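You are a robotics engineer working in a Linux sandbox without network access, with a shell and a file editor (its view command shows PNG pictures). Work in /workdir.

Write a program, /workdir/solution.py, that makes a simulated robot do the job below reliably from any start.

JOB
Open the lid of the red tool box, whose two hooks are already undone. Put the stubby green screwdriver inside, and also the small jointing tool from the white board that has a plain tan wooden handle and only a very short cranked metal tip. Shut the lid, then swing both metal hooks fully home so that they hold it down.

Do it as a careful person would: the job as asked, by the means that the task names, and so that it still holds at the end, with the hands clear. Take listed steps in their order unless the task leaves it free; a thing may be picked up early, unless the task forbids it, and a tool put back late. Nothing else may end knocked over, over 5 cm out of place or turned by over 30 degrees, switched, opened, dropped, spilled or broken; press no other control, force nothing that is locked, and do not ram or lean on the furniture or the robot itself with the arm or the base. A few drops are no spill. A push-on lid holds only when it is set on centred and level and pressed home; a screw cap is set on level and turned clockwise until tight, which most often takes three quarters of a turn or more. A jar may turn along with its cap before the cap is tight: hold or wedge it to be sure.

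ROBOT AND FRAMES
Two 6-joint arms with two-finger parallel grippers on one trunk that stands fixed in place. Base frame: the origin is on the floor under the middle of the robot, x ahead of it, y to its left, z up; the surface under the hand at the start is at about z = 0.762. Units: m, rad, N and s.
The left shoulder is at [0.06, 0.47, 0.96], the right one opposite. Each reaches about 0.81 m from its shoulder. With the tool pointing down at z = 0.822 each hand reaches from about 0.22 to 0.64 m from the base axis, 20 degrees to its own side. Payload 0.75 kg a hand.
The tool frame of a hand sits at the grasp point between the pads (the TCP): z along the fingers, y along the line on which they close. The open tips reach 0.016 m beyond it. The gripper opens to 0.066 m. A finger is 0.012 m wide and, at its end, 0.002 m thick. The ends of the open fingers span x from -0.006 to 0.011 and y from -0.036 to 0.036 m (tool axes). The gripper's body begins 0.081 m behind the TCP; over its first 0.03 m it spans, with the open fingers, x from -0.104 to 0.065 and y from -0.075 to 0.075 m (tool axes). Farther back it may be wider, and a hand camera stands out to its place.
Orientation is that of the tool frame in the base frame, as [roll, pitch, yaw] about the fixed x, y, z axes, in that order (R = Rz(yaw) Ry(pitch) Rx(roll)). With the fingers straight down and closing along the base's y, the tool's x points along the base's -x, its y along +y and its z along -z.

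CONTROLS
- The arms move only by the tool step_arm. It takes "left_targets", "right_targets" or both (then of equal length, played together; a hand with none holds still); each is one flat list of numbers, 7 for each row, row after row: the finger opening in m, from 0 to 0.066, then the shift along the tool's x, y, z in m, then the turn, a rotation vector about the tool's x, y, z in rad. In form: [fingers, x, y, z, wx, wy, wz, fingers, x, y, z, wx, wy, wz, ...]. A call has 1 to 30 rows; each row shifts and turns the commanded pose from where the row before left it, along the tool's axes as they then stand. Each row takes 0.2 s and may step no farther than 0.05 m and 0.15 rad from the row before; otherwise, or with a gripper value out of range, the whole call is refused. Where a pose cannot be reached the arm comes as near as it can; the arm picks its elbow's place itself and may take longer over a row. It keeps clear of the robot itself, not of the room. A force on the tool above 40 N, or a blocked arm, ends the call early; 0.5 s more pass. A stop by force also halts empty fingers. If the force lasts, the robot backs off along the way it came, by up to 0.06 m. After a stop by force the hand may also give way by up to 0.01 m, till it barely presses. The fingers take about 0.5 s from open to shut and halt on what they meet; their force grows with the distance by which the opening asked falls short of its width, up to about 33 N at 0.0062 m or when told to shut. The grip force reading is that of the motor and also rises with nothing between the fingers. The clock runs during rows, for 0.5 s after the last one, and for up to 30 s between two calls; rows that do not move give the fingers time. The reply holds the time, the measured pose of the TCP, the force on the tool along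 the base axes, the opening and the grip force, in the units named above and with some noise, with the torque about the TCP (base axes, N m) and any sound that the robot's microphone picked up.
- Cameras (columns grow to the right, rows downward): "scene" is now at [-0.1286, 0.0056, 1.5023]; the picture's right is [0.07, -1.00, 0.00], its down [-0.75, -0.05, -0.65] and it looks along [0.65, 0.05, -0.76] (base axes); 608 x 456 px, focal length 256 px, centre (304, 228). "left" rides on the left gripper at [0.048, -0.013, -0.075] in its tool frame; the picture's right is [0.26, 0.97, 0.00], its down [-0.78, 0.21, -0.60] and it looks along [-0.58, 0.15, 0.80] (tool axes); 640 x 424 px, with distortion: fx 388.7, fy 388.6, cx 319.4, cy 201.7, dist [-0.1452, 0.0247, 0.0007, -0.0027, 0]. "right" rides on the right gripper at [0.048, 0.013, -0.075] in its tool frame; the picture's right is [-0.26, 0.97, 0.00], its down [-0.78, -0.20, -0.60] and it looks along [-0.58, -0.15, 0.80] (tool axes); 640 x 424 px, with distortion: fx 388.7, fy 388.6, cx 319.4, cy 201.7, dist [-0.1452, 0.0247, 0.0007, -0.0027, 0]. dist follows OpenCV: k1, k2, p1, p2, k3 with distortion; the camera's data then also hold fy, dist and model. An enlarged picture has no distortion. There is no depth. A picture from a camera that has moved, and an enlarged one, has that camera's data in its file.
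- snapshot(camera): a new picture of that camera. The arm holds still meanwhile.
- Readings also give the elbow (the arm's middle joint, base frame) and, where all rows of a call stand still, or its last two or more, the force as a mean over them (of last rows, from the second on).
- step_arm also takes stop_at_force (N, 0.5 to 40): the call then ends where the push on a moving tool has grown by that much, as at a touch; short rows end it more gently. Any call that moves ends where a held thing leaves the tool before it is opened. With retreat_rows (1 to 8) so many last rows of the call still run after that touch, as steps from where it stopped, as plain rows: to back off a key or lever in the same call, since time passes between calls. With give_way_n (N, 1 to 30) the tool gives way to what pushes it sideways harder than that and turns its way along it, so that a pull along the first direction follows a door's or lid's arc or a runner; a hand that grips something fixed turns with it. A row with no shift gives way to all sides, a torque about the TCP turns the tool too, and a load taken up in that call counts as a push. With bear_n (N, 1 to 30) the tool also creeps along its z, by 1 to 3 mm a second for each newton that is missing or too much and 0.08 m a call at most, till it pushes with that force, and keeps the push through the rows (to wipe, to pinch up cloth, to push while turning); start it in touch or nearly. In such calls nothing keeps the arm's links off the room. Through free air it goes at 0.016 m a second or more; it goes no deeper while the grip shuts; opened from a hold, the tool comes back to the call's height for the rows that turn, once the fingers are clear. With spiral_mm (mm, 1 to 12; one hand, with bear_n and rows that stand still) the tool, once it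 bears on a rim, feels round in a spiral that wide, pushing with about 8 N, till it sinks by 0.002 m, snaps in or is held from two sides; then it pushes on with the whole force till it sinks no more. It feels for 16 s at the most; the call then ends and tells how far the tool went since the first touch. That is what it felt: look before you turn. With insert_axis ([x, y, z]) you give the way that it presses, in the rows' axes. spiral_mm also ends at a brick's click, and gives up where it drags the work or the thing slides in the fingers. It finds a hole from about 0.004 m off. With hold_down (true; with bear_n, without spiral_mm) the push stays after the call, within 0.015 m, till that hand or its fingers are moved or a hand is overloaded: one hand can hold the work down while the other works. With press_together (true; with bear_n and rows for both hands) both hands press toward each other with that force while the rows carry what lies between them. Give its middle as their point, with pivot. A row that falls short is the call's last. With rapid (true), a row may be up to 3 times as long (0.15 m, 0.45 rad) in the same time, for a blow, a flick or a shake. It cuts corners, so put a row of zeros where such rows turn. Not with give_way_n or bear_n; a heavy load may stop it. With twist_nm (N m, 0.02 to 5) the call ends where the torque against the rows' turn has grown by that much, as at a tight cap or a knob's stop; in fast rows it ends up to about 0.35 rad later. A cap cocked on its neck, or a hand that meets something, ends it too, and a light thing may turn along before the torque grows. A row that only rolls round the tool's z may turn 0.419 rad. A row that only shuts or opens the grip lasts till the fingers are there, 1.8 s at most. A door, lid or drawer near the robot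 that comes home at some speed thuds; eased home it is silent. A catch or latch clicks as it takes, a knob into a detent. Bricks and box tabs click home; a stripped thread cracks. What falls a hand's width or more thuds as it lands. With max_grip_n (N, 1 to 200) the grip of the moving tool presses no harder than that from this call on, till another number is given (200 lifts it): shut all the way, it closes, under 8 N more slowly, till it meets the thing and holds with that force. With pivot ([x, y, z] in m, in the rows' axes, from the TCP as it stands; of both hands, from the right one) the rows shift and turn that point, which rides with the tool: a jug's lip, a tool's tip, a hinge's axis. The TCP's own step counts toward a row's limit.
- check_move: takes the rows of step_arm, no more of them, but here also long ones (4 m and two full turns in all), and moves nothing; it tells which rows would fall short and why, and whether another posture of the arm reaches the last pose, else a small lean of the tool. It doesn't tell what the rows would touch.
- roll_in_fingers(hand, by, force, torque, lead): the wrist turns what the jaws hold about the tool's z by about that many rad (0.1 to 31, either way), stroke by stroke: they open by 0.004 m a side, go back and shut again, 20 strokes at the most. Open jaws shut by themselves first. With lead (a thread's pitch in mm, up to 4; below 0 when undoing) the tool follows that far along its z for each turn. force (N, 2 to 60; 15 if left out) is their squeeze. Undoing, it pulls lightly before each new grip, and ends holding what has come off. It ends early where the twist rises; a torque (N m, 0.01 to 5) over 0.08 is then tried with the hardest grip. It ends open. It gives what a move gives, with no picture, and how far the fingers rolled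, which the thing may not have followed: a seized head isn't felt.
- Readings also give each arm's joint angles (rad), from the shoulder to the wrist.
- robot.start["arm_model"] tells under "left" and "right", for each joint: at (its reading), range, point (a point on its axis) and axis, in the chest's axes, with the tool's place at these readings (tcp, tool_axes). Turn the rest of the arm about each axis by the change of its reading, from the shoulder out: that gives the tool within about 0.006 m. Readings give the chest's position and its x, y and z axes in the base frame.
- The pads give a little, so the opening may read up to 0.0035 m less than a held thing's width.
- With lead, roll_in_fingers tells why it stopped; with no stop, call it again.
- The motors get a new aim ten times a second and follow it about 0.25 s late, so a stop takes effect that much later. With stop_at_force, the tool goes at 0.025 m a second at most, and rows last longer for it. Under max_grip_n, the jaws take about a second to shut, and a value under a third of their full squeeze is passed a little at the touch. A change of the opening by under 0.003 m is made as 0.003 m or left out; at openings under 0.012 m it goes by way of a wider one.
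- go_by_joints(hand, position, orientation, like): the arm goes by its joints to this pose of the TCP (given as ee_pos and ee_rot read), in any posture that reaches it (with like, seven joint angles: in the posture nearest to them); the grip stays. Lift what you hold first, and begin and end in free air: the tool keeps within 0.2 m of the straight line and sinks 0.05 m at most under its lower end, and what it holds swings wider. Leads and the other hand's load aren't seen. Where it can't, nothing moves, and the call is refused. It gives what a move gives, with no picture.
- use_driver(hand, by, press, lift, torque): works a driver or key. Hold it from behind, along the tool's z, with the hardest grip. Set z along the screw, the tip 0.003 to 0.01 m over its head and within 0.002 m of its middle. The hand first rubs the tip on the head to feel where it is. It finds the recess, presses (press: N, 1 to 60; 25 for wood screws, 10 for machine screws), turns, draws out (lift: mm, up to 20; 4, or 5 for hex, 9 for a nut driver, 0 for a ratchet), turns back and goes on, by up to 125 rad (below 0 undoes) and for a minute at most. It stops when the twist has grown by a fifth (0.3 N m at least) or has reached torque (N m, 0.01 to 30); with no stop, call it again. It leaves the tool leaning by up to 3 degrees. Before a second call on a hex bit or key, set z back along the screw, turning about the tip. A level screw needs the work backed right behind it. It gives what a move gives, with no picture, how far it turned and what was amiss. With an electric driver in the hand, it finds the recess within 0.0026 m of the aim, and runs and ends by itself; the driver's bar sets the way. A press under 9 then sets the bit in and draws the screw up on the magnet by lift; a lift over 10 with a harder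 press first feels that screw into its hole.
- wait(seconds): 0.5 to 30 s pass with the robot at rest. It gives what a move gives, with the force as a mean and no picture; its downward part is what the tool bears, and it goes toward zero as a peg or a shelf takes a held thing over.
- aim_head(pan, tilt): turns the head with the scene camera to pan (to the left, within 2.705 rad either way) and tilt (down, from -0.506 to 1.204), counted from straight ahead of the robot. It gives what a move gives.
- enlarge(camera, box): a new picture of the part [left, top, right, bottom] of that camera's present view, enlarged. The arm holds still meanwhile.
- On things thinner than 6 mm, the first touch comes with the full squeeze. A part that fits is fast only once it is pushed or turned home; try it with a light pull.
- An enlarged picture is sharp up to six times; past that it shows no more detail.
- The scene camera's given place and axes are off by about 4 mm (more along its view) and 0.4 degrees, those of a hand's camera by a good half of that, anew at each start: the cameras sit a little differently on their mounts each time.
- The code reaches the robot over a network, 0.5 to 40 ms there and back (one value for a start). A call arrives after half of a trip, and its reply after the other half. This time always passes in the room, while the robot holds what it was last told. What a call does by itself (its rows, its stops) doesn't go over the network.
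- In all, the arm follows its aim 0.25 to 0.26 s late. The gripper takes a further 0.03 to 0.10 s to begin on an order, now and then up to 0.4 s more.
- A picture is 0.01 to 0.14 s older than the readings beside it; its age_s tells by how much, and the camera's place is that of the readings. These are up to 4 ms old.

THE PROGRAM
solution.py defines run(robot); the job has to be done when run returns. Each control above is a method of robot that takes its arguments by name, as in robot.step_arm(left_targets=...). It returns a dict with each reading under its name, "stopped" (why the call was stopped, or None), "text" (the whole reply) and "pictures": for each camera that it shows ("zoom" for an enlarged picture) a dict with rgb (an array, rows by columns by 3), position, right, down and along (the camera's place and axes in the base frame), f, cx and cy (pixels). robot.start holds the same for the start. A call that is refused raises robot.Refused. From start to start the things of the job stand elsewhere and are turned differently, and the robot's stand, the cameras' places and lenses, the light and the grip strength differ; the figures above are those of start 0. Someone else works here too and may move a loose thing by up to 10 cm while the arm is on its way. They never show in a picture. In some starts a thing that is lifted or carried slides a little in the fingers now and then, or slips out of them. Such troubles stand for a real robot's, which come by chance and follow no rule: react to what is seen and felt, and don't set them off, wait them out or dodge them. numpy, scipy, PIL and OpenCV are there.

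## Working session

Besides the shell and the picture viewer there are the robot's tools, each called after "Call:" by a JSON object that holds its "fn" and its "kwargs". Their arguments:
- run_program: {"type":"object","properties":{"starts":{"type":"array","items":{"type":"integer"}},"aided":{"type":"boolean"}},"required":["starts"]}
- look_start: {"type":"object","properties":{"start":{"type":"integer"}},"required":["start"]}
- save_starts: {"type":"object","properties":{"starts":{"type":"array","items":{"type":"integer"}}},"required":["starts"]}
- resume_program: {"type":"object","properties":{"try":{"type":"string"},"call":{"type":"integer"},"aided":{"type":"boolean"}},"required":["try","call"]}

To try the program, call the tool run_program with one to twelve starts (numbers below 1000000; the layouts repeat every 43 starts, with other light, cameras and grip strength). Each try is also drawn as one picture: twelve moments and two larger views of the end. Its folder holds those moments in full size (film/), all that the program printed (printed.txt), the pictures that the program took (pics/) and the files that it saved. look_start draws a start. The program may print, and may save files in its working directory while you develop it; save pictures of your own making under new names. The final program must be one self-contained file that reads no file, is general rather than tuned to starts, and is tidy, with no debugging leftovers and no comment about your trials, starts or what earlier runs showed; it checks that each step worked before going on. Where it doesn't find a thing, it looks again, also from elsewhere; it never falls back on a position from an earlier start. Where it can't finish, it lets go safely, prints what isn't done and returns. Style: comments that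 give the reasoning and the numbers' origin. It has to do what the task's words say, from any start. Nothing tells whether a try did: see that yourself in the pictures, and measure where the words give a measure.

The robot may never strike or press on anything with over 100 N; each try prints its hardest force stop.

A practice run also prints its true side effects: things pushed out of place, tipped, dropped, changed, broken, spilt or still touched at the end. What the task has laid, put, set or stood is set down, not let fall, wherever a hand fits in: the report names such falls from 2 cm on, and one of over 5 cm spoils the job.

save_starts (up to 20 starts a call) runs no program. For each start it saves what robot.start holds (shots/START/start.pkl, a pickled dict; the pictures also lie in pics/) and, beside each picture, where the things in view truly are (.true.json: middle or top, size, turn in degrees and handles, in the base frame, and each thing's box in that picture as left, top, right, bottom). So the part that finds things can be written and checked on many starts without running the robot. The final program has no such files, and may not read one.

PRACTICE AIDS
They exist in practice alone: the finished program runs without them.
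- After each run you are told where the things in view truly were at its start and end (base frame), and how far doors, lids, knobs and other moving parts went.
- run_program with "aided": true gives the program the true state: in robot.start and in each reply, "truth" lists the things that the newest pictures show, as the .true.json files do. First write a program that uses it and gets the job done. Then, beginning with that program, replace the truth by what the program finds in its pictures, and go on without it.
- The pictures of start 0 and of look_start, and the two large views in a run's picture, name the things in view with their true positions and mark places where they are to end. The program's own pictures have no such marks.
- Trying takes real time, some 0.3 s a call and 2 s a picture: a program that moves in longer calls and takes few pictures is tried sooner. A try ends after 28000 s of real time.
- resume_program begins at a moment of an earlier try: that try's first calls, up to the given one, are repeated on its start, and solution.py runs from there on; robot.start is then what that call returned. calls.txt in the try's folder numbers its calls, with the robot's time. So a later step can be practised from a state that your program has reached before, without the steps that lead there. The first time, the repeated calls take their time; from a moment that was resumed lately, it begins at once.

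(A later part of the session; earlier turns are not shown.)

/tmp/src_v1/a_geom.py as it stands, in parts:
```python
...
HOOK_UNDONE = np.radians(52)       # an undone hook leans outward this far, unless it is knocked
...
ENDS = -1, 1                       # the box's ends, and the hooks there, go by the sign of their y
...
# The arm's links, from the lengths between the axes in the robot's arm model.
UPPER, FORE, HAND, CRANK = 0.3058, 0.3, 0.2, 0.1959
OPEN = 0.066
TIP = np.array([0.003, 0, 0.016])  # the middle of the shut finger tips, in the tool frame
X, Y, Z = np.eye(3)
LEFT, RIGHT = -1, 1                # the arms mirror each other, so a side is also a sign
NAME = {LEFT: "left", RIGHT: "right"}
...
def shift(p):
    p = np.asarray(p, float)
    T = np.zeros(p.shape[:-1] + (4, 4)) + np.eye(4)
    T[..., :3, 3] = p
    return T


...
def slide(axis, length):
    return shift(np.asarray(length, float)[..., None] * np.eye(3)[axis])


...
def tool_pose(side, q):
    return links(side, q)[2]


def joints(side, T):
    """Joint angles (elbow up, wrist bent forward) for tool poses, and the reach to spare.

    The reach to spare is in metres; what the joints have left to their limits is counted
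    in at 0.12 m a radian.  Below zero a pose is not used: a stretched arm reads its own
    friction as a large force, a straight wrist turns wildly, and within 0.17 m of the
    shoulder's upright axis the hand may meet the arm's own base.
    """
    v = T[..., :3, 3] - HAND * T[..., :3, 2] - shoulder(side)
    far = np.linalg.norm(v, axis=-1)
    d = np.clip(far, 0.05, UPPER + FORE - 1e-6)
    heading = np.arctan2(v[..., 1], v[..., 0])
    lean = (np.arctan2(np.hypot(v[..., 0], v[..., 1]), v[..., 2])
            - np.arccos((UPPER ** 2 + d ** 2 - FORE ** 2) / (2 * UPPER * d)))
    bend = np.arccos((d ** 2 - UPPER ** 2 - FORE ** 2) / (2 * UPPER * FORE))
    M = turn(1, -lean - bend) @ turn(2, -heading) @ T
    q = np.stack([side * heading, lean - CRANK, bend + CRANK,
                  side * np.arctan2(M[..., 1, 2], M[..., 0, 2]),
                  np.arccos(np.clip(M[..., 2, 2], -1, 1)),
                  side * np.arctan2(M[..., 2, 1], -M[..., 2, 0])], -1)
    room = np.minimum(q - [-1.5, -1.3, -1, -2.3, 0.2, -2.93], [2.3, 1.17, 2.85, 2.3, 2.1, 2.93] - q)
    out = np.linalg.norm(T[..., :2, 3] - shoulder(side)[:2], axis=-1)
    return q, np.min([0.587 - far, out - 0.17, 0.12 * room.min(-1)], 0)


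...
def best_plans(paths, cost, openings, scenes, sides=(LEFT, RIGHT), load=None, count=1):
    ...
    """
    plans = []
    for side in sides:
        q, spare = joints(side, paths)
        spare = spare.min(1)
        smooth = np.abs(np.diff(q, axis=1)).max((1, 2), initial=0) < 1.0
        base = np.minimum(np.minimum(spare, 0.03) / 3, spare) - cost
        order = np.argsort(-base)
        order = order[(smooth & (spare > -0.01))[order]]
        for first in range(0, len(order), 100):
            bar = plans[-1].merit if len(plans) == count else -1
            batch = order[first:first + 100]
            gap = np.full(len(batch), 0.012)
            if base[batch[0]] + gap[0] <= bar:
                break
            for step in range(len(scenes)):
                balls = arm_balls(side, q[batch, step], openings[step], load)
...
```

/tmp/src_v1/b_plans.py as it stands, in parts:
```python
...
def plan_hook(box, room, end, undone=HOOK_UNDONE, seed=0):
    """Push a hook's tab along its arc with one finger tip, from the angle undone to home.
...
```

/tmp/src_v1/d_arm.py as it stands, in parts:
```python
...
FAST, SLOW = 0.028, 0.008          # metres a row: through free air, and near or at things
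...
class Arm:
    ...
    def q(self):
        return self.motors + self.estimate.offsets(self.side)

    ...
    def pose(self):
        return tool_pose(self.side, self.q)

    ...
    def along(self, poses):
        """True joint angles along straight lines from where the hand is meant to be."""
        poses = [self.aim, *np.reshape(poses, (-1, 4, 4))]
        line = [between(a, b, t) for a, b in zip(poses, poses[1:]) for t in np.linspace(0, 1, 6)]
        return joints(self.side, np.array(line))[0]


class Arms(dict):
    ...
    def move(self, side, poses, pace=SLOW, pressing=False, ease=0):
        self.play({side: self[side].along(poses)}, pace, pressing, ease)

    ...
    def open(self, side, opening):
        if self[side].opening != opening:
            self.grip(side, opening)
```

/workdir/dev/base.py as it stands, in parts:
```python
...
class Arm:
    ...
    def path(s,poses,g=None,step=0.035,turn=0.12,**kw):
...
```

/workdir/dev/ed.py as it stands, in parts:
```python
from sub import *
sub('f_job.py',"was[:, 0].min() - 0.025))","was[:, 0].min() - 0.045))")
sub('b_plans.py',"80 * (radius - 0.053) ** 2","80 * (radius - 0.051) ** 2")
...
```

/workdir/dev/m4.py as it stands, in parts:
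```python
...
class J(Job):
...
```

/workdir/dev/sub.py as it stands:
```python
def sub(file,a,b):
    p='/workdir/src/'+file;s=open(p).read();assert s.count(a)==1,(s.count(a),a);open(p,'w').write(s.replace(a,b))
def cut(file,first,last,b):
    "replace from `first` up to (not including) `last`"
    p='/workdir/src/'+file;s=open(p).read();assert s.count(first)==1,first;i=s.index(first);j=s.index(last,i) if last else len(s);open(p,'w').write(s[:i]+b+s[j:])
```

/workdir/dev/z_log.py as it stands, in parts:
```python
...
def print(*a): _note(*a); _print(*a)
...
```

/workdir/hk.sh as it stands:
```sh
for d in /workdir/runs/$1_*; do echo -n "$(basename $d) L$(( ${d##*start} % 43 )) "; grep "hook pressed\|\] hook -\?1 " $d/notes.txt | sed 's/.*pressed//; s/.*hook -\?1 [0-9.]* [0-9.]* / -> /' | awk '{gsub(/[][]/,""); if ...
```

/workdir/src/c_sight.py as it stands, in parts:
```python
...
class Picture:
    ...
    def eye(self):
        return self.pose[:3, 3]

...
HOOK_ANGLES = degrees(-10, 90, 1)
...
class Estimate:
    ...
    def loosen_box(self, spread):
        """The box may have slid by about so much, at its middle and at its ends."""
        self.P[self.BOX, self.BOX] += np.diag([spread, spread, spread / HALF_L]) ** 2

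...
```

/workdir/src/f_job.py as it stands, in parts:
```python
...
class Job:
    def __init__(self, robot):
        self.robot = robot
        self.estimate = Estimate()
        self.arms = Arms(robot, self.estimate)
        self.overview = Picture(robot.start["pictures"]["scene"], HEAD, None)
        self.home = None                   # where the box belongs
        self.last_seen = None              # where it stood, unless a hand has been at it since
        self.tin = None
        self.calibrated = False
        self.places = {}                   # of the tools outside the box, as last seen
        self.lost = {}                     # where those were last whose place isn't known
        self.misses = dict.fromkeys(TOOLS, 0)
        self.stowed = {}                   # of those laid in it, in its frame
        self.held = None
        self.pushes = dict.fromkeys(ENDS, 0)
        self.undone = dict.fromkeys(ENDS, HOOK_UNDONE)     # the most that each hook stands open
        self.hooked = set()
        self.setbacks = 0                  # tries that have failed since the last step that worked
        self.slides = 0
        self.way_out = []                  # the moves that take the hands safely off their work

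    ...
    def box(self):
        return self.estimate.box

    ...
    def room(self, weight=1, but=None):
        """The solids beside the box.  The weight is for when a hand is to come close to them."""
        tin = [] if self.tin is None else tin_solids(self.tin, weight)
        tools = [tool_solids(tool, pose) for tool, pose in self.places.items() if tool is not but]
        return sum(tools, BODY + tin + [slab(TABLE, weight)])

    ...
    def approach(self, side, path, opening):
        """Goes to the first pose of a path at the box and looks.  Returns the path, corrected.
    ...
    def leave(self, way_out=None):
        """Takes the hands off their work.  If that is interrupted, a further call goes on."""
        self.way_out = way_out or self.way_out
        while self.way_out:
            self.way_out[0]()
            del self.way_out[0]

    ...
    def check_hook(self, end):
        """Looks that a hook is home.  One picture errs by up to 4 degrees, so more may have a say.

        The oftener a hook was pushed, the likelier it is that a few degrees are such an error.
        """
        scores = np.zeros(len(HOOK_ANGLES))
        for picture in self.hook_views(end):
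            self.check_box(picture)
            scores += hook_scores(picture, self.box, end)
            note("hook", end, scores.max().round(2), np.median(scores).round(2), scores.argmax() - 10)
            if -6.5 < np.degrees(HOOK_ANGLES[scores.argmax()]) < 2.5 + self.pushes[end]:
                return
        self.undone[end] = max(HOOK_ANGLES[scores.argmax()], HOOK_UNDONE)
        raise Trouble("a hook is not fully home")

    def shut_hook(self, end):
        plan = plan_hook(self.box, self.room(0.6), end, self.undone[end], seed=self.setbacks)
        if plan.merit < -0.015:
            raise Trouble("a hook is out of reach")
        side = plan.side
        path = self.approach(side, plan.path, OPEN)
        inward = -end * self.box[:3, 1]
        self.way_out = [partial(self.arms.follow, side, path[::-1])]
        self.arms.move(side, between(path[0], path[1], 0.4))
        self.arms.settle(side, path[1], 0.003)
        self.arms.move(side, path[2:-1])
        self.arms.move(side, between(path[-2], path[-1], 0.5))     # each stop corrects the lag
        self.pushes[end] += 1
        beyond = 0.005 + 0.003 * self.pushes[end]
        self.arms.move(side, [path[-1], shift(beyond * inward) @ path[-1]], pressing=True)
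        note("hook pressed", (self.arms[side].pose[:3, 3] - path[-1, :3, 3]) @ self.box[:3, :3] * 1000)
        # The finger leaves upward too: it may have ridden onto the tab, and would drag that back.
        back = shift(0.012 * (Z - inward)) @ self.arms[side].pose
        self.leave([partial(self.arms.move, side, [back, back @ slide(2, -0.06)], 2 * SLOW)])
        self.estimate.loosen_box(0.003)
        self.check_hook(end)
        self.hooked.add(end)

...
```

```bash
cd /workdir/dev; sed -n 34,40p ../src/a_geom.py; cat > e8.py <<'EOF'
from lib import *
from m4 import J
ds=[d for d in sorted(glob.glob('/workdir/runs/04[348]_*')) if int(d.split('start')[1])%43 in (0,4,6,20,21,25,34,39,2,17,15)]
for d in ds[int(sys.argv[1])::2]:
    E=pickle.load(open(d+'/log.pkl','rb'));s=int(d.split('start')[1])%43
    e=[e for e in E if e['what'].startswith('shut_hook')][0]
    j=J(s);j.places={};out=[];B=e['box']
    for end in ENDS:
        P=plan_hook(B,j.room(0.6),end);q,sp=joints(P.side,P.path);T=P.path
        inward=-end*B[:3,1];back=shift(0.012*(Z-inward))@T[-1]
        Jm=(tool_pose(P.side,q[-1]+1e-5*np.eye(6))[:,:3,3]-T[-1,:3,3]).T/1e-5
        g=Jm@np.diag([1,1,1,2,2,2])@Jm.T@inward;g/=g@inward
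        out.append('%s sp%3.0f back%3.0f %3.0f give %s'%(NAME[P.side][0],sp.min()*1000,joints(P.side,back)[1]*1000,joints(P.side,back@slide(2,-0.06))[1]*1000,(8*g@B[:3,:3]).round(0)))
    print(os.path.basename(d),s,*out,sep=' | ',flush=True)
EOF
(OMP_NUM_THREADS=1 python e8.py 0 > /tmp/m0.txt 2>&1 &) ; OMP_NUM_THREADS=1 python e8.py 1 > /tmp/m1.txt 2>&1; sleep 8; cat /tmp/m0.txt /tmp/m1.txt | sort -t'|' -k2 -n
```

```text
PIN_Z = 0.139
# A hook's boss, arm, head and thumb tab, as corners in its frame (y points outward).
HOOK_PARTS = np.array([[(2, -7, -7), (8, 16, 10)], [(2, 6, 10), (8, 16, 52)],
                       [(2, -8, 52), (8, 16, 64)], [(8, 8, 44), (26, 16, 64)]]) / 1000
ENDS = -1, 1                       # the box's ends, and the hooks there, go by the sign of their y
TIN_R, TIN_TOP = 0.074, 0.923      # the paint tin
BOARD_TOP = 0.78                   # the white board
043_start344 | 0 | r sp 32 back 36  29 give [-5.  8.  3.] | l sp 22 back 22  13 give [-3. -8.  1.]
048_start430 | 0 | r sp 44 back 49  42 give [-5.  8.  3.] | l sp 28 back 29  18 give [-3. -8.  1.]
044_start346 | 2 | l sp 30 back 43  62 give [3. 8. 4.] | r sp 28 back 29  42 give [ 4. -8.  4.]
044_start348 | 4 | r sp 40 back 40  11 give [-3.  8.  1.] | l sp 21 back 26  41 give [-7. -8.  2.]
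048_start434 | 4 | r sp 39 back 39  11 give [-3.  8.  2.] | l sp 17 back 28  42 give [-7. -8.  2.]
044_start350 | 6 | r sp 12 back 12 -21 give [0. 8. 0.] | l sp 32 back 52  64 give [-4. -8. 11.]
048_start436 | 6 | r sp  5 back 11 -17 give [0. 8. 0.] | l sp 17 back 31  47 give [-5. -8. 10.]
048_start479 | 6 | r sp  3 back 15 -15 give [0. 8. 0.] | l sp 28 back 44  49 give [-4. -8. 11.]
043_start359 | 15 | r sp 27 back 25  14 give [-2.  8.  1.] | l sp 30 back 35  31 give [-6. -8.  4.]
044_start361 | 17 | l sp 30 back 38  51 give [4. 8. 4.] | r sp 30 back 49  59 give [ 2. -8.  5.]
043_start321 | 20 | r sp 14 back 18  -0 give [-2.  8.  1.] | l sp 21 back 30  26 give [-8. -8.  4.]
044_start364 | 20 | r sp 13 back 10 -12 give [-1.  8.  1.] | l sp 16 back 24  37 give [-7. -8.  4.]
048_start450 | 20 | r sp 12 back 11 -11 give [-2.  8.  1.] | l sp 25 back 32  29 give [-7. -8.  5.]
048_start493 | 20 | r sp 16 back 16  -3 give [-2.  8.  1.] | l sp 13 back 27  27 give [-7. -8.  5.]
044_start365 | 21 | r sp 26 back 34  13 give [-1.  8.  1.] | l sp  1 back 11  40 give [-10.  -8.   3.]
048_start451 | 21 | r sp 30 back 40  11 give [-1.  8.  1.] | l sp  1 back 10  35 give [-10.  -8.   3.]
043_start369 | 25 | r sp 30 back 27   7 give [-2.  8.  1.] | l sp 30 back 36  56 give [-8. -8.  3.]
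048_start455 | 25 | r sp 17 back 32  14 give [-2.  8.  1.] | l sp 30 back 36  54 give [-8. -8.  3.]
044_start378 | 34 | r sp 16 back 21   1 give [-2.  8.  1.] | l sp 40 back 49  37 give [-4. -8.  5.]
044_start383 | 39 | r sp 19 back 17  -5 give [-1.  8.  1.] | l sp 33 back 40  37 give [-7. -8.  6.]
```

```bash
cd /workdir; cat > /tmp/ed3.py <<'EOF'
import sys; sys.path.insert(0,'/workdir/dev')
from sub import *
sub('a_geom.py', 'def joints(side, T):', 'def joints(side, T, longest=UPPER + FORE - 1e-6):')
sub('a_geom.py', 'd = np.clip(far, 0.05, UPPER + FORE - 1e-6)', 'd = np.clip(far, 0.05, longest)')
sub('a_geom.py', '''    shoulder's upright axis the hand may meet the arm's own base.
''', '''    shoulder's upright axis the hand may meet the arm's own base.  Where the wrist would be
    farther than longest from the shoulder, the angles fall short of the pose.
''')
sub('a_geom.py', 'np.min([0.587 - far,', 'np.min([REACH - far,')
sub('a_geom.py', '(spare > -0.01)', '(spare > REACH - STRETCH)')
sub('a_geom.py', '''UPPER, FORE, HAND, CRANK = 0.3058, 0.3, 0.2, 0.1959
''', '''UPPER, FORE, HAND, CRANK = 0.3058, 0.3, 0.2, 0.1959
# From shoulder to wrist: as far as is comfortable (the elbow bent by 0.5 rad), and at the very most
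# (0.4 rad).  A straighter elbow may sag through to the other side, and then can't be folded again.
REACH, STRETCH = 0.587, 0.593
''')
sub('d_arm.py', 'return joints(self.side, np.array(line))[0]', '''return joints(self.side, np.array(line), STRETCH)[0]

    def give(self, way):
        """Where a level push takes the hand on the soft joints, for each metre along its way."""
        levers = (tool_pose(self.side, self.q + 1e-4 * np.eye(6)) - self.pose)[:, :3, 3] * (X + Y)
        moved = levers.T @ levers @ way
        return moved / (moved @ way)''')
cut('f_job.py', '        inward = -end * self.box[:3, 1]\n', '        self.way_out = [partial(self.arms.follow, side, path[::-1])]', '')
cut('f_job.py', '        beyond = 0.005 + 0.003', '        self.estimate.loosen_box(0.003)', '''        # An outstretched arm yields across its reach, and the finger would slide off the tab.  So
        # the last press mostly follows that give.  The finger leaves up and outward, lest it drag
        # the tab back.
        inward = -end * self.box[:3, 1]
        beyond = (0.005 + 0.003 * self.pushes[end]) * (inward + 2 * arm.give(inward)) / 3
        self.arms.move(side, [path[-1], shift(beyond) @ path[-1]], pressing=True)
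        note("hook pressed", (arm.pose[:3, 3] - path[-1, :3, 3]) @ self.box[:3, :3] * 1000)
        back = shift(self.box[:3, :3] @ [0.004, 0.012 * end, 0.012]) @ arm.pose
        self.leave([partial(self.arms.move, side, [back, path[0]], 2 * SLOW)])
''')
sub('f_job.py', '''        side = plan.side
        path = self.approach(side, plan.path, OPEN)
        self.way_out = [partial(self.arms.follow, side, path[::-1])]''', '''        side, arm = plan.side, self.arms[plan.side]
        path = self.approach(side, plan.path, OPEN)
        self.way_out = [partial(self.arms.follow, side, path[::-1])]''')
sub('f_job.py', 'max(HOOK_ANGLES[scores.argmax()], HOOK_UNDONE)', 'max(HOOK_ANGLES[scores.argmax()], 0)')
sub('f_job.py', "# the most that each hook stands open", "# how far each hook stands open")
EOF
python /tmp/ed3.py; grep -n "^X, Y\|X, Y, Z" src/a_geom.py; sed -n 56,66p src/a_geom.py; grep -n "def shut_hook" -A28 src/f_job.py; ./mk.sh dev/z_log.py
```

```text
65:X, Y, Z = np.eye(3)
TOOLS = SCREWDRIVER, JOINTER

# The arm's links, from the lengths between the axes in the robot's arm model.
UPPER, FORE, HAND, CRANK = 0.3058, 0.3, 0.2, 0.1959
# From shoulder to wrist: as far as is comfortable (the elbow bent by 0.5 rad), and at the very most
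# (0.4 rad).  A straighter elbow may sag through to the other side, and then can't be folded again.
REACH, STRETCH = 0.587, 0.593
OPEN = 0.066
TIP = np.array([0.003, 0, 0.016])  # the middle of the shut finger tips, in the tool frame
X, Y, Z = np.eye(3)
LEFT, RIGHT = -1, 1                # the arms mirror each other, so a side is also a sign
530:    def shut_hook(self, end):
531-        plan = plan_hook(self.box, self.room(0.6), end, self.undone[end], seed=self.setbacks)
532-        if plan.merit < -0.015:
533-            raise Trouble("a hook is out of reach")
534-        side, arm = plan.side, self.arms[plan.side]
535-        path = self.approach(side, plan.path, OPEN)
536-        self.way_out = [partial(self.arms.follow, side, path[::-1])]
537-        self.arms.move(side, between(path[0], path[1], 0.4))
538-        self.arms.settle(side, path[1], 0.003)
539-        self.arms.move(side, path[2:-1])
540-        self.arms.move(side, between(path[-2], path[-1], 0.5))     # each stop corrects the lag
541-        self.pushes[end] += 1
542-        # An outstretched arm yields across its reach, and the finger would slide off the tab.  So
543-        # the last press mostly follows that give.  The finger leaves up and outward, lest it drag
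544-        # the tab back.
545-        inward = -end * self.box[:3, 1]
546-        beyond = (0.005 + 0.003 * self.pushes[end]) * (inward + 2 * arm.give(inward)) / 3
547-        self.arms.move(side, [path[-1], shift(beyond) @ path[-1]], pressing=True)
548-        note("hook pressed", (arm.pose[:3, 3] - path[-1, :3, 3]) @ self.box[:3, :3] * 1000)
549-        back = shift(self.box[:3, :3] @ [0.004, 0.012 * end, 0.012]) @ arm.pose
550-        self.leave([partial(self.arms.move, side, [back, path[0]], 2 * SLOW)])
551-        self.estimate.loosen_box(0.003)
552-        self.check_hook(end)
553-        self.hooked.add(end)
554-
555-    # ------------------------------------------------------------ sliding the box
556-    def ease(self, box, work):
557-        """The merit of the best way to do a piece of work with the box standing here."""
558-        if work == SLIDE:
2202 solution.py
```

Call:
{"fn": "run_program", "kwargs": {"starts": [479,451,522,494,477,536,469,432], "aided": true}}

```text
start 479: the program ran to its end; ended at 459 s after 212 calls; force stops 0; side effects: none; picture: runs/051_start479/film.png
truly, at the start (base frame, m): tool box lid middle [0.415, -0.211, 0.915], turned to -0.0 degrees (shut 0.0, open 105.0); stubby screwdriver middle [0.43, 0.16, 0.939], turned -90.0 degrees; tool box middle [0.415, -0.211, 0.822], turned 127.0 degrees; short jointer middle [0.724, -0.483, 0.792], turned 67.0 degrees; lid middle [0.43, 0.16, 0.921], turned -90.0 degrees
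truly, at the end (base frame, m): tool box lid middle [0.389, -0.218, 0.915], turned to -0.0 degrees (shut 0.0, open 105.0); tool box middle [0.388, -0.219, 0.822], turned 114.0 degrees; right tool box hook middle [0.436, -0.068, 0.889], turned to 0.0 degrees (shut 0.0, open 80.0); left tool box hook middle [0.532, -0.286, 0.889], turned to 0.0 degrees (shut 0.0, open 80.0)
truly, parts that move: tool box lid turns from 0 (shut) to 105 (open) degrees: -0 at the start, -0 to 105 on the way, -0 at the end; left tool box hook turns from 0 (shut) to 80 (open) degrees: 50.2 at the start, -0 to 52.4 on the way, 0 at the end; right tool box hook turns from 0 (shut) to 80 (open) degrees: 50.4 at the start, -0 to 52.4 on the way, 0 at the end; safety drawer slides from 0 (shut) to 330 (open) mm: 0 at the start, 0 to 0 on the way, 0 at the end; fixings drawer slides from 0 (shut) to 330 (open) mm: 0 at the start, 0 to 0 on the way, 0 at the end
Both tools are in the box, the lid is shut and both hooks are home. The box stands 1.9 cm from its place.

start 451: the program ran to its end; ended at 502 s after 225 calls; force stops 0; side effects: none; picture: runs/051_start451/film.png
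truly, at the start (base frame, m): tool box lid middle [0.412, -0.232, 0.915], turned to -0.0 degrees (shut 0.0, open 105.0); stubby screwdriver middle [0.38, 0.11, 0.939], turned -90.0 degrees; tool box middle [0.412, -0.232, 0.822], turned 69.0 degrees; short jointer middle [0.674, -0.533, 0.792], turned 67.0 degrees; left tool box hook middle [0.459, -0.403, 0.869], turned to 50.3 degrees (shut 0.0, open 80.0); lid middle [0.38, 0.11, 0.921], turned -90.0 degrees; tan rag middle [0.563, -0.314, 0.765], its own corners [[0.588, -0.222, 0.769], [0.509, -0.344, 0.763], [0.59, -0.402, 0.767], [0.51, -0.282, 0.763]], 62% lying open
truly, at the end (base frame, m): tool box lid middle [0.398, -0.22, 0.915], turned to -0.0 degrees (shut 0.0, open 105.0); tool box middle [0.398, -0.22, 0.822], turned 93.0 degrees; right tool box hook middle [0.495, -0.095, 0.889], turned to 0.0 degrees (shut 0.0, open 80.0); left tool box hook middle [0.509, -0.333, 0.889], turned to 0.0 degrees (shut 0.0, open 80.0); plywood spot board middle [0.36, 0.76, 0.773], turned -90.0 degrees
truly, parts that move: tool box lid turns from 0 (shut) to 105 (open) degrees: -0 at the start, -0 to 105 on the way, -0 at the end; left tool box hook turns from 0 (shut) to 80 (open) degrees: 50.3 at the start, -0 to 52 on the way, 0 at the end; right tool box hook turns from 0 (shut) to 80 (open) degrees: 50.5 at the start, -0 to 52.1 on the way, 0 at the end; safety drawer slides from 0 (shut) to 330 (open) mm: 0 at the start, 0 to 0 on the way, 0 at the end
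Both tools are in the box, the lid is shut and both hooks are home. The box stands 2.6 cm from its place.

start 522: the program ran to its end; ended at 519 s after 200 calls; force stops 0; side effects: none; picture: runs/051_start522/film.png
truly, at the start (base frame, m): tool box lid middle [0.415, -0.211, 0.915], turned to -0.0 degrees (shut 0.0, open 105.0); stubby screwdriver middle [0.43, 0.16, 0.939], turned -90.0 degrees; tool box middle [0.415, -0.211, 0.822], turned 127.0 degrees; short jointer middle [0.724, -0.483, 0.792], turned 67.0 degrees; right tool box hook middle [0.414, -0.034, 0.87], turned to 50.4 degrees (shut 0.0, open 80.0); left tool box hook middle [0.584, -0.264, 0.87], turned to 50.2 degrees (shut 0.0, open 80.0); lid middle [0.43, 0.16, 0.921], turned -90.0 degrees; emulsion tin middle [0.43, 0.16, 0.84], turned -90.0 degrees
truly, at the end (base frame, m): tool box lid middle [0.392, -0.198, 0.915], turned to -0.0 degrees (shut 0.0, open 105.0); tool box middle [0.391, -0.198, 0.822], turned 114.0 degrees; right tool box hook middle [0.438, -0.047, 0.889], turned to 0.0 degrees (shut 0.0, open 80.0); left tool box hook middle [0.535, -0.264, 0.889], turned to 0.0 degrees (shut 0.0, open 80.0)
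truly, parts that move: tool box lid turns from 0 (shut) to 105 (open) degrees: -0 at the start, -0 to 105 on the way, -0 at the end; right tool box hook turns from 0 (shut) to 80 (open) degrees: 50.4 at the start, -0 to 52.3 on the way, 0 at the end; left tool box hook turns from 0 (shut) to 80 (open) degrees: 50.2 at the start, -0 to 52.1 on the way, 0 at the end; safety drawer slides from 0 (shut) to 330 (open) mm: 0 at the start, 0 to 0 on the way, 0 at the end; fixings drawer slides from 0 (shut) to 330 (open) mm: 0 at the start, 0 to 0 on the way, 0 at the end
Both tools are in the box, the lid is shut and both hooks are home. The box stands 2.1 cm from its place.

start 494: the program ran to its end; ended at 515 s after 233 calls; force stops 0; side effects: none; picture: runs/051_start494/film.png
truly, at the start (base frame, m): tool box lid middle [0.412, -0.232, 0.915], turned to -0.0 degrees (shut 0.0, open 105.0); stubby screwdriver middle [0.38, 0.11, 0.939], turned -90.0 degrees; tool box middle [0.412, -0.232, 0.822], turned 69.0 degrees; short jointer middle [0.674, -0.533, 0.792], turned 67.0 degrees; lid middle [0.38, 0.11, 0.921], turned -90.0 degrees; plasterboard offcut middle [0.635, 0.628, 0.768], turned -90.0 degrees; plywood spot board middle [0.36, 0.76, 0.773], turned -90.0 degrees
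truly, at the end (base frame, m): tool box lid middle [0.394, -0.23, 0.915], turned to -0.0 degrees (shut 0.0, open 105.0); tool box middle [0.393, -0.23, 0.822], turned 93.0 degrees; right tool box hook middle [0.492, -0.106, 0.889], turned to 0.0 degrees (shut 0.0, open 80.0); left tool box hook middle [0.503, -0.344, 0.889], turned to 0.0 degrees (shut 0.0, open 80.0)
truly, parts that move: tool box lid turns from 0 (shut) to 105 (open) degrees: -0 at the start, -0 to 105 on the way, -0 at the end; right tool box hook turns from 0 (shut) to 80 (open) degrees: 50.5 at the start, -0 to 51.8 on the way, 0 at the end; left tool box hook turns from 0 (shut) to 80 (open) degrees: 50.5 at the start, -0 to 51.7 on the way, 0 at the end
Trying again, as stopped in row 5 (right hand): the held thing left the tool; the commanded pose is now the measured one.
Both tools are in the box, the lid is shut and both hooks are home. The box stands 2.3 cm from its place.

start 477: the program ran to its end; ended at 666 s after 380 calls; force stops 0; side effects: none; picture: runs/051_start477/film.png
truly, at the start (base frame, m): tool box lid middle [0.388, -0.139, 0.915], turned to -0.0 degrees (shut 0.0, open 105.0); stubby screwdriver middle [0.38, 0.21, 0.939], turned -90.0 degrees; tool box middle [0.388, -0.139, 0.822], turned 69.0 degrees; short jointer middle [0.674, -0.433, 0.792], turned 67.0 degrees; left tool box hook middle [0.433, -0.31, 0.869], turned to 50.3 degrees (shut 0.0, open 80.0); lid middle [0.38, 0.21, 0.921], turned -90.0 degrees; emulsion tin middle [0.38, 0.21, 0.84], turned -90.0 degrees; tan rag middle [0.563, -0.214, 0.765], its own corners [[0.588, -0.122, 0.769], [0.509, -0.244, 0.763], [0.59, -0.302, 0.767], [0.51, -0.182, 0.763]], 62%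 lying open
truly, at the end (base frame, m): tool box lid middle [0.388, -0.131, 0.915], turned to -0.0 degrees (shut 0.0, open 105.0); tool box middle [0.388, -0.131, 0.822], turned 87.0 degrees; right tool box hook middle [0.498, -0.018, 0.889], turned to 0.0 degrees (shut 0.0, open 80.0); left tool box hook middle [0.486, -0.256, 0.889], turned to 0.0 degrees (shut 0.0, open 80.0); lid middle [0.38, 0.21, 0.921], turned -90.0 degrees
truly, parts that move: tool box lid turns from 0 (shut) to 105 (open) degrees: -0 at the start, -0 to 105 on the way, -0 at the end; left tool box hook turns from 0 (shut) to 80 (open) degrees: 50.3 at the start, -0 to 51.9 on the way, 0 at the end; right tool box hook turns from 0 (shut) to 80 (open) degrees: 50.3 at the start, -0 to 52 on the way, 0 at the end
Trying again, as stopped in row 4 (right hand): the held thing left the tool; the commanded pose is now the measured one.
Trying again, as stopped in row 5 (right hand): the held thing left the tool; the commanded pose is now the measured one.
Both tools are in the box, the lid is shut and both hooks are home. The box stands 1.2 cm from its place.

start 536: the program ran to its end; ended at 545 s after 213 calls; force stops 0; side effects: none; picture: runs/051_start536/film.png
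truly, at the start (base frame, m): tool box lid middle [0.446, -0.123, 0.915], turned to -0.0 degrees (shut 0.0, open 105.0); stubby screwdriver middle [0.48, 0.21, 0.939], turned -90.0 degrees; tool box middle [0.446, -0.123, 0.822], turned 103.0 degrees; short jointer middle [0.774, -0.433, 0.792], turned 67.0 degrees; lid middle [0.48, 0.21, 0.921], turned -90.0 degrees; emulsion tin middle [0.48, 0.21, 0.84], turned -90.0 degrees
truly, at the end (base frame, m): tool box lid middle [0.431, -0.14, 0.915], turned to -0.0 degrees (shut 0.0, open 105.0); tool box middle [0.431, -0.14, 0.822], turned 101.0 degrees; right tool box hook middle [0.51, -0.003, 0.889], turned to 0.0 degrees (shut 0.0, open 80.0); left tool box hook middle [0.557, -0.236, 0.889], turned to 0.0 degrees (shut 0.0, open 80.0)
truly, parts that move: tool box lid turns from 0 (shut) to 105 (open) degrees: -0 at the start, -0 to 105 on the way, -0 at the end; right tool box hook turns from 0 (shut) to 80 (open) degrees: 50.3 at the start, -0 to 51.9 on the way, 0 at the end; fixings drawer slides from 0 (shut) to 330 (open) mm: 0 at the start, 0 to 0 on the way, 0 at the end; safety drawer slides from 0 (shut) to 330 (open) mm: 0 at the start, 0 to 0 on the way, 0 at the end; left tool box hook turns from 0 (shut) to 80 (open) degrees: 50.6 at the start, -0 to 51.8 on the way, 0 at the end
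Both tools are in the box, the lid is shut and both hooks are home. The box stands 2.9 cm from its place.

start 469: the program ran to its end; ended at 442 s after 191 calls; force stops 0; side effects: none; picture: runs/051_start469/film.png
truly, at the start (base frame, m): tool box lid middle [0.413, -0.161, 0.915], turned to -0.0 degrees (shut 0.0, open 105.0); stubby screwdriver middle [0.38, 0.26, 0.939], turned -90.0 degrees; tool box middle [0.413, -0.161, 0.822], turned 110.0 degrees; short jointer middle [0.674, -0.383, 0.792], turned 67.0 degrees; lid middle [0.38, 0.26, 0.921], turned -90.0 degrees; emulsion tin middle [0.38, 0.26, 0.84], turned -90.0 degrees
truly, at the end (base frame, m): tool box lid middle [0.413, -0.164, 0.915], turned to -0.0 degrees (shut 0.0, open 105.0); tool box middle [0.413, -0.164, 0.822], turned 109.0 degrees; right tool box hook middle [0.472, -0.018, 0.89], turned to 0.0 degrees (shut 0.0, open 80.0); left tool box hook middle [0.55, -0.242, 0.889], turned to 0.0 degrees (shut 0.0, open 80.0); lid middle [0.38, 0.26, 0.921], turned -90.0 degrees
truly, parts that move: tool box lid turns from 0 (shut) to 105 (open) degrees: -0 at the start, -0 to 105 on the way, -0 at the end; right tool box hook turns from 0 (shut) to 80 (open) degrees: 50.4 at the start, -0 to 52.2 on the way, 0 at the end; left tool box hook turns from 0 (shut) to 80 (open) degrees: 50.1 at the start, -0 to 52 on the way, 0 at the end
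Both tools are in the box, the lid is shut and both hooks are home. The box stands 1.2 cm from its place.

start 432: the program ran to its end; ended at 404 s after 190 calls; force stops 0; side effects: none; picture: runs/051_start432/film.png
truly, at the start (base frame, m): tool box lid middle [0.448, 0.042, 0.916], turned to -0.0 degrees (shut 0.0, open 105.0); stubby screwdriver middle [0.38, 0.41, 0.939], turned -90.0 degrees; tool box middle [0.449, 0.042, 0.822], turned -89.0 degrees; short jointer middle [0.674, -0.233, 0.792], turned 67.0 degrees; right tool box hook middle [0.347, -0.103, 0.869], turned to 50.2 degrees (shut 0.0, open 80.0); left tool box hook middle [0.341, 0.183, 0.869], turned to 50.9 degrees (shut 0.0, open 80.0); lid middle [0.38, 0.41, 0.921], turned -90.0 degrees; emulsion tin middle [0.38, 0.41, 0.84], turned -90.0 degrees
truly, at the end (base frame, m): tool box lid middle [0.452, 0.042, 0.916], turned to -0.0 degrees (shut 0.0, open 105.0); tool box middle [0.453, 0.043, 0.823], turned -89.0 degrees; right tool box hook middle [0.351, -0.079, 0.889], turned to 0.0 degrees (shut 0.0, open 80.0); left tool box hook middle [0.346, 0.159, 0.889], turned to 0.0 degrees (shut 0.0, open 80.0); lid middle [0.38, 0.41, 0.921], turned -90.0 degrees; emulsion tin middle [0.38, 0.41, 0.84], turned -90.0 degrees
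truly, parts that move: tool box lid turns from 0 (shut) to 105 (open) degrees: -0 at the start, -0 to 105 on the way, -0 at the end; right tool box hook turns from 0 (shut) to 80 (open) degrees: 50.2 at the start, -0 to 52.1 on the way, 0 at the end; left tool box hook turns from 0 (shut) to 80 (open) degrees: 50.9 at the start, -0 to 52.7 on the way, 0 at the end
Both tools are in the box, the lid is shut and both hooks are home. The box stands 0.6 cm from its place.
```

```bash
cd /workdir; bash hk.sh 051; for s in 494 477; do grep -n "STOPPED\|truth short\|truth stubby\|Trying\|> pick\|> find\|room\|inside" runs/051_start$s/notes.txt | cut -c1-140; echo; done
```

```text
051_start432 L2 (-0 4 -1) 1 | (-2 -3 -2) 1 | 
051_start451 L21 (1 -0 -1) 1 | (5 -0 1) -2 | 
051_start469 L39 (1 0 -2) 1 | (-4 -6 -1) 0 | 
051_start477 L4 (-1 4 -0) 0 | (5 3 -3) -1 | 
051_start479 L6 (0 -1 -1) 2 | (-2 -5 -1) -1 | 
051_start494 L21 (1 -1 -0) 1 | (6 0 1) 0 | 
051_start522 L6 (-0 -1 1) 1 | (1 -6 1) 1 | 
051_start536 L20 (2 -2 2) 0 | (-1 -4 5) 0 | 
16:[25] > find screwdriver
23:[33] > find jointer
38:[58] room 5 -5 [-14.  -5.  23.]
54:[84] room 5 4 False
56:[84] > pick screwdriver
66:[100]   truth stubby screwdriver [0.38, 0.11, 0.939] -> [0.375, 0.114, 0.941] -100.0
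68:[101]   truth stubby screwdriver [0.375, 0.114, 0.941] -> [0.371, 0.11, 0.939] -101.0
69:[101] STOPPED stopped in row 5 (right hand): the held thing left the tool; the commanded pose is now the measured one
70:[101] Trying again, as stopped in row 5 (right hand): the held thing left the tool; the commanded pose is now the measured one.
75:[107] > find screwdriver
82:[116] room 5 0 False
84:[116] > pick screwdriver
95:[131]   truth stubby screwdriver [0.374, 0.11, 0.939] -> [0.375, 0.11, 1.005] -99.0
97:[133]   truth stubby screwdriver [0.375, 0.11, 1.005] -> [0.367, -0.237, 0.954] -50.0
99:[135]   truth stubby screwdriver [0.367, -0.237, 0.954] -> [0.364, -0.235, 0.949] -49.0
101:[136]   truth stubby screwdriver [0.364, -0.235, 0.949] -> [0.363, -0.236, 0.801] -50.0
103:[138]   truth stubby screwdriver [0.363, -0.236, 0.801] -> [0.379, -0.25, 0.782] -47.0
105:[143]   inside 0.85 [ 0.368 -0.233  0.782  5.511  0.   ]
110:[147] room 4 2 False
112:[147] > pick jointer
123:[162]   truth short jointer [0.674, -0.534, 0.794] -> [0.672, -0.538, 0.859] 59.0
125:[164]   truth short jointer [0.672, -0.538, 0.86] -> [0.416, -0.118, 0.93] 100.0
128:[167]   truth short jointer [0.411, -0.115, 0.931] -> [0.415, -0.117, 0.785] 100.0
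131:[175]   inside 0.56 [ 0.392 -0.135  0.778  1.674  0.   ]
136:[179] room 3 2 False

16:[25] > find screwdriver
23:[33] > find jointer
43:[68] room 5 1 [12. -6. 17.]
56:[92] room 5 9 False
58:[92] > pick screwdriver
69:[106]   truth stubby screwdriver [0.381, 0.21, 0.94] -> [0.381, 0.211, 1.01] -91.0
71:[108]   truth stubby screwdriver [0.381, 0.211, 1.01] -> [0.405, -0.085, 0.948] -96.0
73:[110]   truth stubby screwdriver [0.405, -0.085, 0.948] -> [0.413, -0.086, 0.946] -95.0
75:[111]   truth stubby screwdriver [0.413, -0.086, 0.946] -> [0.407, -0.088, 0.796] -96.0
77:[114]   truth stubby screwdriver [0.412, -0.086, 0.796] -> [0.411, -0.095, 0.782] -96.0
79:[119]   inside 0.82 [ 0.416 -0.071  0.782  4.657  0.   ]
84:[124] room 4 9 False
86:[124] > pick jointer
97:[139]   truth short jointer [0.673, -0.432, 0.792] -> [0.672, -0.434, 0.86] 64.0
99:[141]   truth short jointer [0.672, -0.434, 0.861] -> [0.541, -0.349, 0.767] 34.0
100:[141] STOPPED stopped in row 4 (right hand): the held thing left the tool; the commanded pose is now the measured one
101:[141] Trying again, as stopped in row 4 (right hand): the held thing left the tool; the commanded pose is now the measured one.
106:[146] > find jointer
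132:[172] room 4 7 False
134:[172] > pick jointer
144:[185]   truth short jointer [0.541, -0.349, 0.767] -> [0.539, -0.345, 0.771] 22.0
146:[186]   truth short jointer [0.539, -0.345, 0.771] -> [0.524, -0.34, 0.767] 13.0
147:[186] STOPPED stopped in row 5 (right hand): the held thing left the tool; the commanded pose is now the measured one
148:[186] Trying again, as stopped in row 5 (right hand): the held thing left the tool; the commanded pose is now the measured one.
153:[192] > find jointer
244:[291] room 4 3 False
246:[291] > pick jointer
257:[304]   truth short jointer [0.526, -0.343, 0.768] -> [0.526, -0.343, 0.836] 5.0
259:[306]   truth short jointer [0.527, -0.343, 0.837] -> [0.361, -0.172, 0.944] 84.0
262:[309]   truth short jointer [0.361, -0.172, 0.941] -> [0.363, -0.169, 0.795] 84.0
264:[312]   truth short jointer [0.363, -0.171, 0.792] -> [0.354, -0.169, 0.771] 81.0
266:[317]   inside 0.61 [ 0.379 -0.187  0.778  1.506  1.   ]
271:[321] room 3 9 False
284:[355]   truth stubby screwdriver [0.41, -0.094, 0.782] -> [0.41, -0.084, 0.782] -94.0
286:[355]   truth short jointer [0.353, -0.167, 0.771] -> [0.354, -0.159, 0.771] 83.0
```

```bash
cd /workdir; sed -n 56,70p runs/051_start494/notes.txt | cut -c1-140; sed -n 84,96p runs/051_start494/notes.txt | cut -c1-140; echo; sed -n 86,100p runs/051_start477/notes.txt | cut -c1-140;  sed -n 128,147p runs/051_start477/notes.txt | cut -c1-140; sed -n 153,243p runs/051_start477/notes.txt | awk '{print $1,$2,$3,$4,$5,$6,$7,$8}' | awk '$2=="confirm" || $4>0.40' | head -30; sed -n 244,257p runs/051_start477/notes.txt | cut -c1-140; grep -h "grip screw" runs/04[348]_*/notes.txt runs/051*/notes.txt | awk '{printf "%s ", $4}'; echo;  grep -h "grip joint" runs/04[348]_*/notes.txt runs/051*/notes.txt | awk '{printf "%s ", $4}'
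```

```text
[84] > pick screwdriver
[89]   learn 1 True 0 box [ 0.395 -0.227] 2.8 (array([0.5, 1.7]), 'lid', 105.0)
[89]   spot 0.73 [ 0.375  0.131  0.94  -1.58   0.   ] [ 4.6 -3.6  0.3]
[92]   learn 1 False 0 box [ 0.395 -0.227] 2.8 (array([0.5, 1.7]), 'lid', 105.0)
[92]   spot 0.43 [ 0.377  0.128  0.94  -1.363  0.   ] [2.8 1.6 0.2]
[94]   settle 1 2.4
[95]   learn 1 False 0 box [ 0.395 -0.227] 2.8 (array([0.5, 1.7]), 'lid', 105.0)
[95]   spot 0.43 [ 0.374  0.132  0.94  -1.58   0.   ] [-4.7 -1.4 -0.3]
[97]   settle 1 1.6
[98] lower [-1.6  0.2  3.1]
[100]   truth stubby screwdriver [0.38, 0.11, 0.939] -> [0.375, 0.114, 0.941] -100.0
[100] grip screwdriver 0.0279
[101]   truth stubby screwdriver [0.375, 0.114, 0.941] -> [0.371, 0.11, 0.939] -101.0
[101] STOPPED stopped in row 5 (right hand): the held thing left the tool; the commanded pose is now the measured one
[101] Trying again, as stopped in row 5 (right hand): the held thing left the tool; the commanded pose is now the measured one.
[116] > pick screwdriver
[121]   learn 1 True 0 box [ 0.394 -0.227] 2.7 (array([0.4, 1.8]), 'lid', 105.0)
[121]   spot 0.71 [ 0.37   0.13   0.94  -1.695  0.   ] [ 1.9 -3.8  0.1]
[124]   learn 1 False 0 box [ 0.394 -0.227] 2.7 (array([0.4, 1.8]), 'lid', 105.0)
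[124]   spot 0.48 [ 0.372  0.124  0.94  -1.732  0.   ] [5.7 2.7 0.3]
[125]   settle 1 2.4
[126]   learn 1 False 0 box [ 0.394 -0.227] 2.7 (array([0.4, 1.8]), 'lid', 105.0)
[126]   spot 0.42 [ 0.372  0.126  0.94  -1.607  0.   ] [-1.9 -0.5 -0.1]
[128]   settle 1 1.7
[129] lower [1.4 0.2 1.1]
[130] grip screwdriver 0.0282
[131]   truth stubby screwdriver [0.374, 0.11, 0.939] -> [0.375, 0.11, 1.005] -99.0
[131] > put

[124] > pick jointer
[128]   learn 1 False 0 box [ 0.389 -0.138] -3.7 (array([1.8, 3.8]), 'lid', 105.0)
[128]   spot 0.51 [ 0.647 -0.431  0.793  0.999  0.   ] [ 0.6  7.4 -1.4]
[131]   learn 1 False 0 box [ 0.389 -0.138] -3.7 (array([1.8, 3.8]), 'lid', 105.0)
[131]   spot 0.45 [ 0.65  -0.432  0.793  1.076  0.   ] [ 0.3 -2.9  0.6]
[132]   settle 1 2.0
[133]   learn 1 False 0 box [ 0.389 -0.138] -3.7 (array([1.8, 3.8]), 'lid', 105.0)
[133]   spot 0.41 [ 0.648 -0.433  0.793  1.018  0.   ] [-1.7  1.  -0.2]
[136]   settle 1 1.2
[137] lower [-0.  -0.4  0.8]
[138] grip jointer 0.0238
[139]   truth short jointer [0.673, -0.432, 0.792] -> [0.672, -0.434, 0.86] 64.0
[139] > put
[141]   truth short jointer [0.672, -0.434, 0.861] -> [0.541, -0.349, 0.767] 34.0
[141] STOPPED stopped in row 4 (right hand): the held thing left the tool; the commanded pose is now the measured one
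[168] > survey
[171] tin 0.83706343 [0.372 0.21 ]
[171] lid [0.82 1.15]
[172]   learn 0 True 0 box [ 0.389 -0.138] -3.7 (array([1.8, 3.8]), 'lid', 105.0)
[172] room 4 7 False
[172] > stow jointer
[172] > pick jointer
[175]   learn 1 True 0 box [ 0.39  -0.138] -3.7 (array([3.1, 4.2]), 'lid', 105.0)
[175]   spot 0.67 [ 0.544 -0.371  0.775  0.656  1.   ] [-1.1 -2.6 -0.5]
[178]   learn 1 False 0 box [ 0.39  -0.138] -3.7 (array([3.1, 4.2]), 'lid', 105.0)
[178]   spot 0.39 [ 0.555 -0.365  0.775  0.643  1.   ] [12.4  1.5  0.3]
[179]   settle 1 2.1
[180]   learn 1 False 0 box [ 0.39  -0.138] -3.7 (array([3.1, 4.2]), 'lid', 105.0)
[180]   spot 0.35 [ 0.558 -0.36   0.775  0.574  1.   ] [ 5.  -1.9 -0.4]
[182]   settle 1 1.6
[183] lower [-2.1  0.2 -0.8]
[185]   truth short jointer [0.541, -0.349, 0.767] -> [0.539, -0.345, 0.771] 22.0
[185] grip jointer 0.0259
[186]   truth short jointer [0.539, -0.345, 0.771] -> [0.524, -0.34, 0.767] 13.0
[186] STOPPED stopped in row 5 (right hand): the held thing left the tool; the commanded pose is now the measured one
[192] > find jointer    
[199] match 1 0.61 [ 0.506 -0.365 0.784
[202] confirm 0.54 [ 0.504 -0.36 0.775 0.22
[202] match 1 0.41 [ 0.512 -0.364 0.784
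[205] match 1 0.41 [ 0.721 -0.48 0.784
[208] match 1 0.45 [ 0.467 -0.192 0.784
[223] match 1 0.41 [ 0.36 -0.323 0.784
[226] match 1 0.41 [ 0.286 -0.149 0.784
[278] confirm 0.55 [ 0.504 -0.359 0.775 0.226
[281] confirm 0.34 [ 0.46 -0.208 0.793 1.576
[284] confirm 0.33 [ 0.345 -0.312 0.778 6.266
[287] confirm 0.34 [ 0.286 -0.14 0.775 4.715
[290] tin 0.83890283 [0.374 0.212]   
[290] lid [0.83 1.15]    
[291] learn 0 True 0 box [ 0.39
[291] room 4 3 False
[291] > stow jointer
[291] > pick jointer
[294]   learn 1 True 0 box [ 0.391 -0.137] -3.5 (array([3.8, 4.7]), 'lid', 105.0)
[294]   spot 0.57 [ 0.514 -0.363  0.775  0.305  1.   ] [8.8 6.1 1.2]
[297]   learn 1 True 0 box [ 0.391 -0.137] -3.5 (array([3.8, 4.7]), 'lid', 105.0)
[297]   spot 0.48 [ 0.519 -0.361  0.775  0.323  1.   ] [ 5.2 -0.2 -0. ]
[298]   settle 1 2.2
[299]   learn 1 False 0 box [ 0.391 -0.137] -3.5 (array([3.8, 4.7]), 'lid', 105.0)
[299]   spot 0.44 [ 0.512 -0.364  0.775  0.311  1.   ] [-7.5  0.5  0.1]
[301]   settle 1 1.9
[302] lower [-0.7 -1.4  1. ]
[303] grip jointer 0.0256
[304]   truth short jointer [0.526, -0.343, 0.768] -> [0.526, -0.343, 0.836] 5.0
0.0333 0.0347 0.0343 0.0337 0.0333 0.0336 0.035 0.0338 0.035 0.0339 0.0335 0.0335 0.0333 0.0338 0.0341 0.0285 0.0341 0.0326 0.0338 0.035 0.0329 0.0333 0.0348 0.0343 0.0338 0.0281 0.0333 0.0351 0.0385 0.0342 0.0338 0.0284 0.0344 0.0338 0.0382 0.0279 0.0282 0.0353 0.0345 
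0.0241 0.0223 0.0238 0.0231 0.0239 0.0229 0.0232 0.0239 0.0 0.0241 0.0241 0.0228 0.024 0.0227 0.0 0.0242 0.0237 0.0221 0.0232 0.0236 0.0236 0.024 0.0223 0.0242 0.0222 0.0221 0.0241 0.0218 0.0231 0.0228 0.0228 0.0238 0.0238 0.0218 0.0222 0.024 0.0234 0.023 0.0238 0.0259 0.0256 0.022 0.0238 0.0223 0.023 
```

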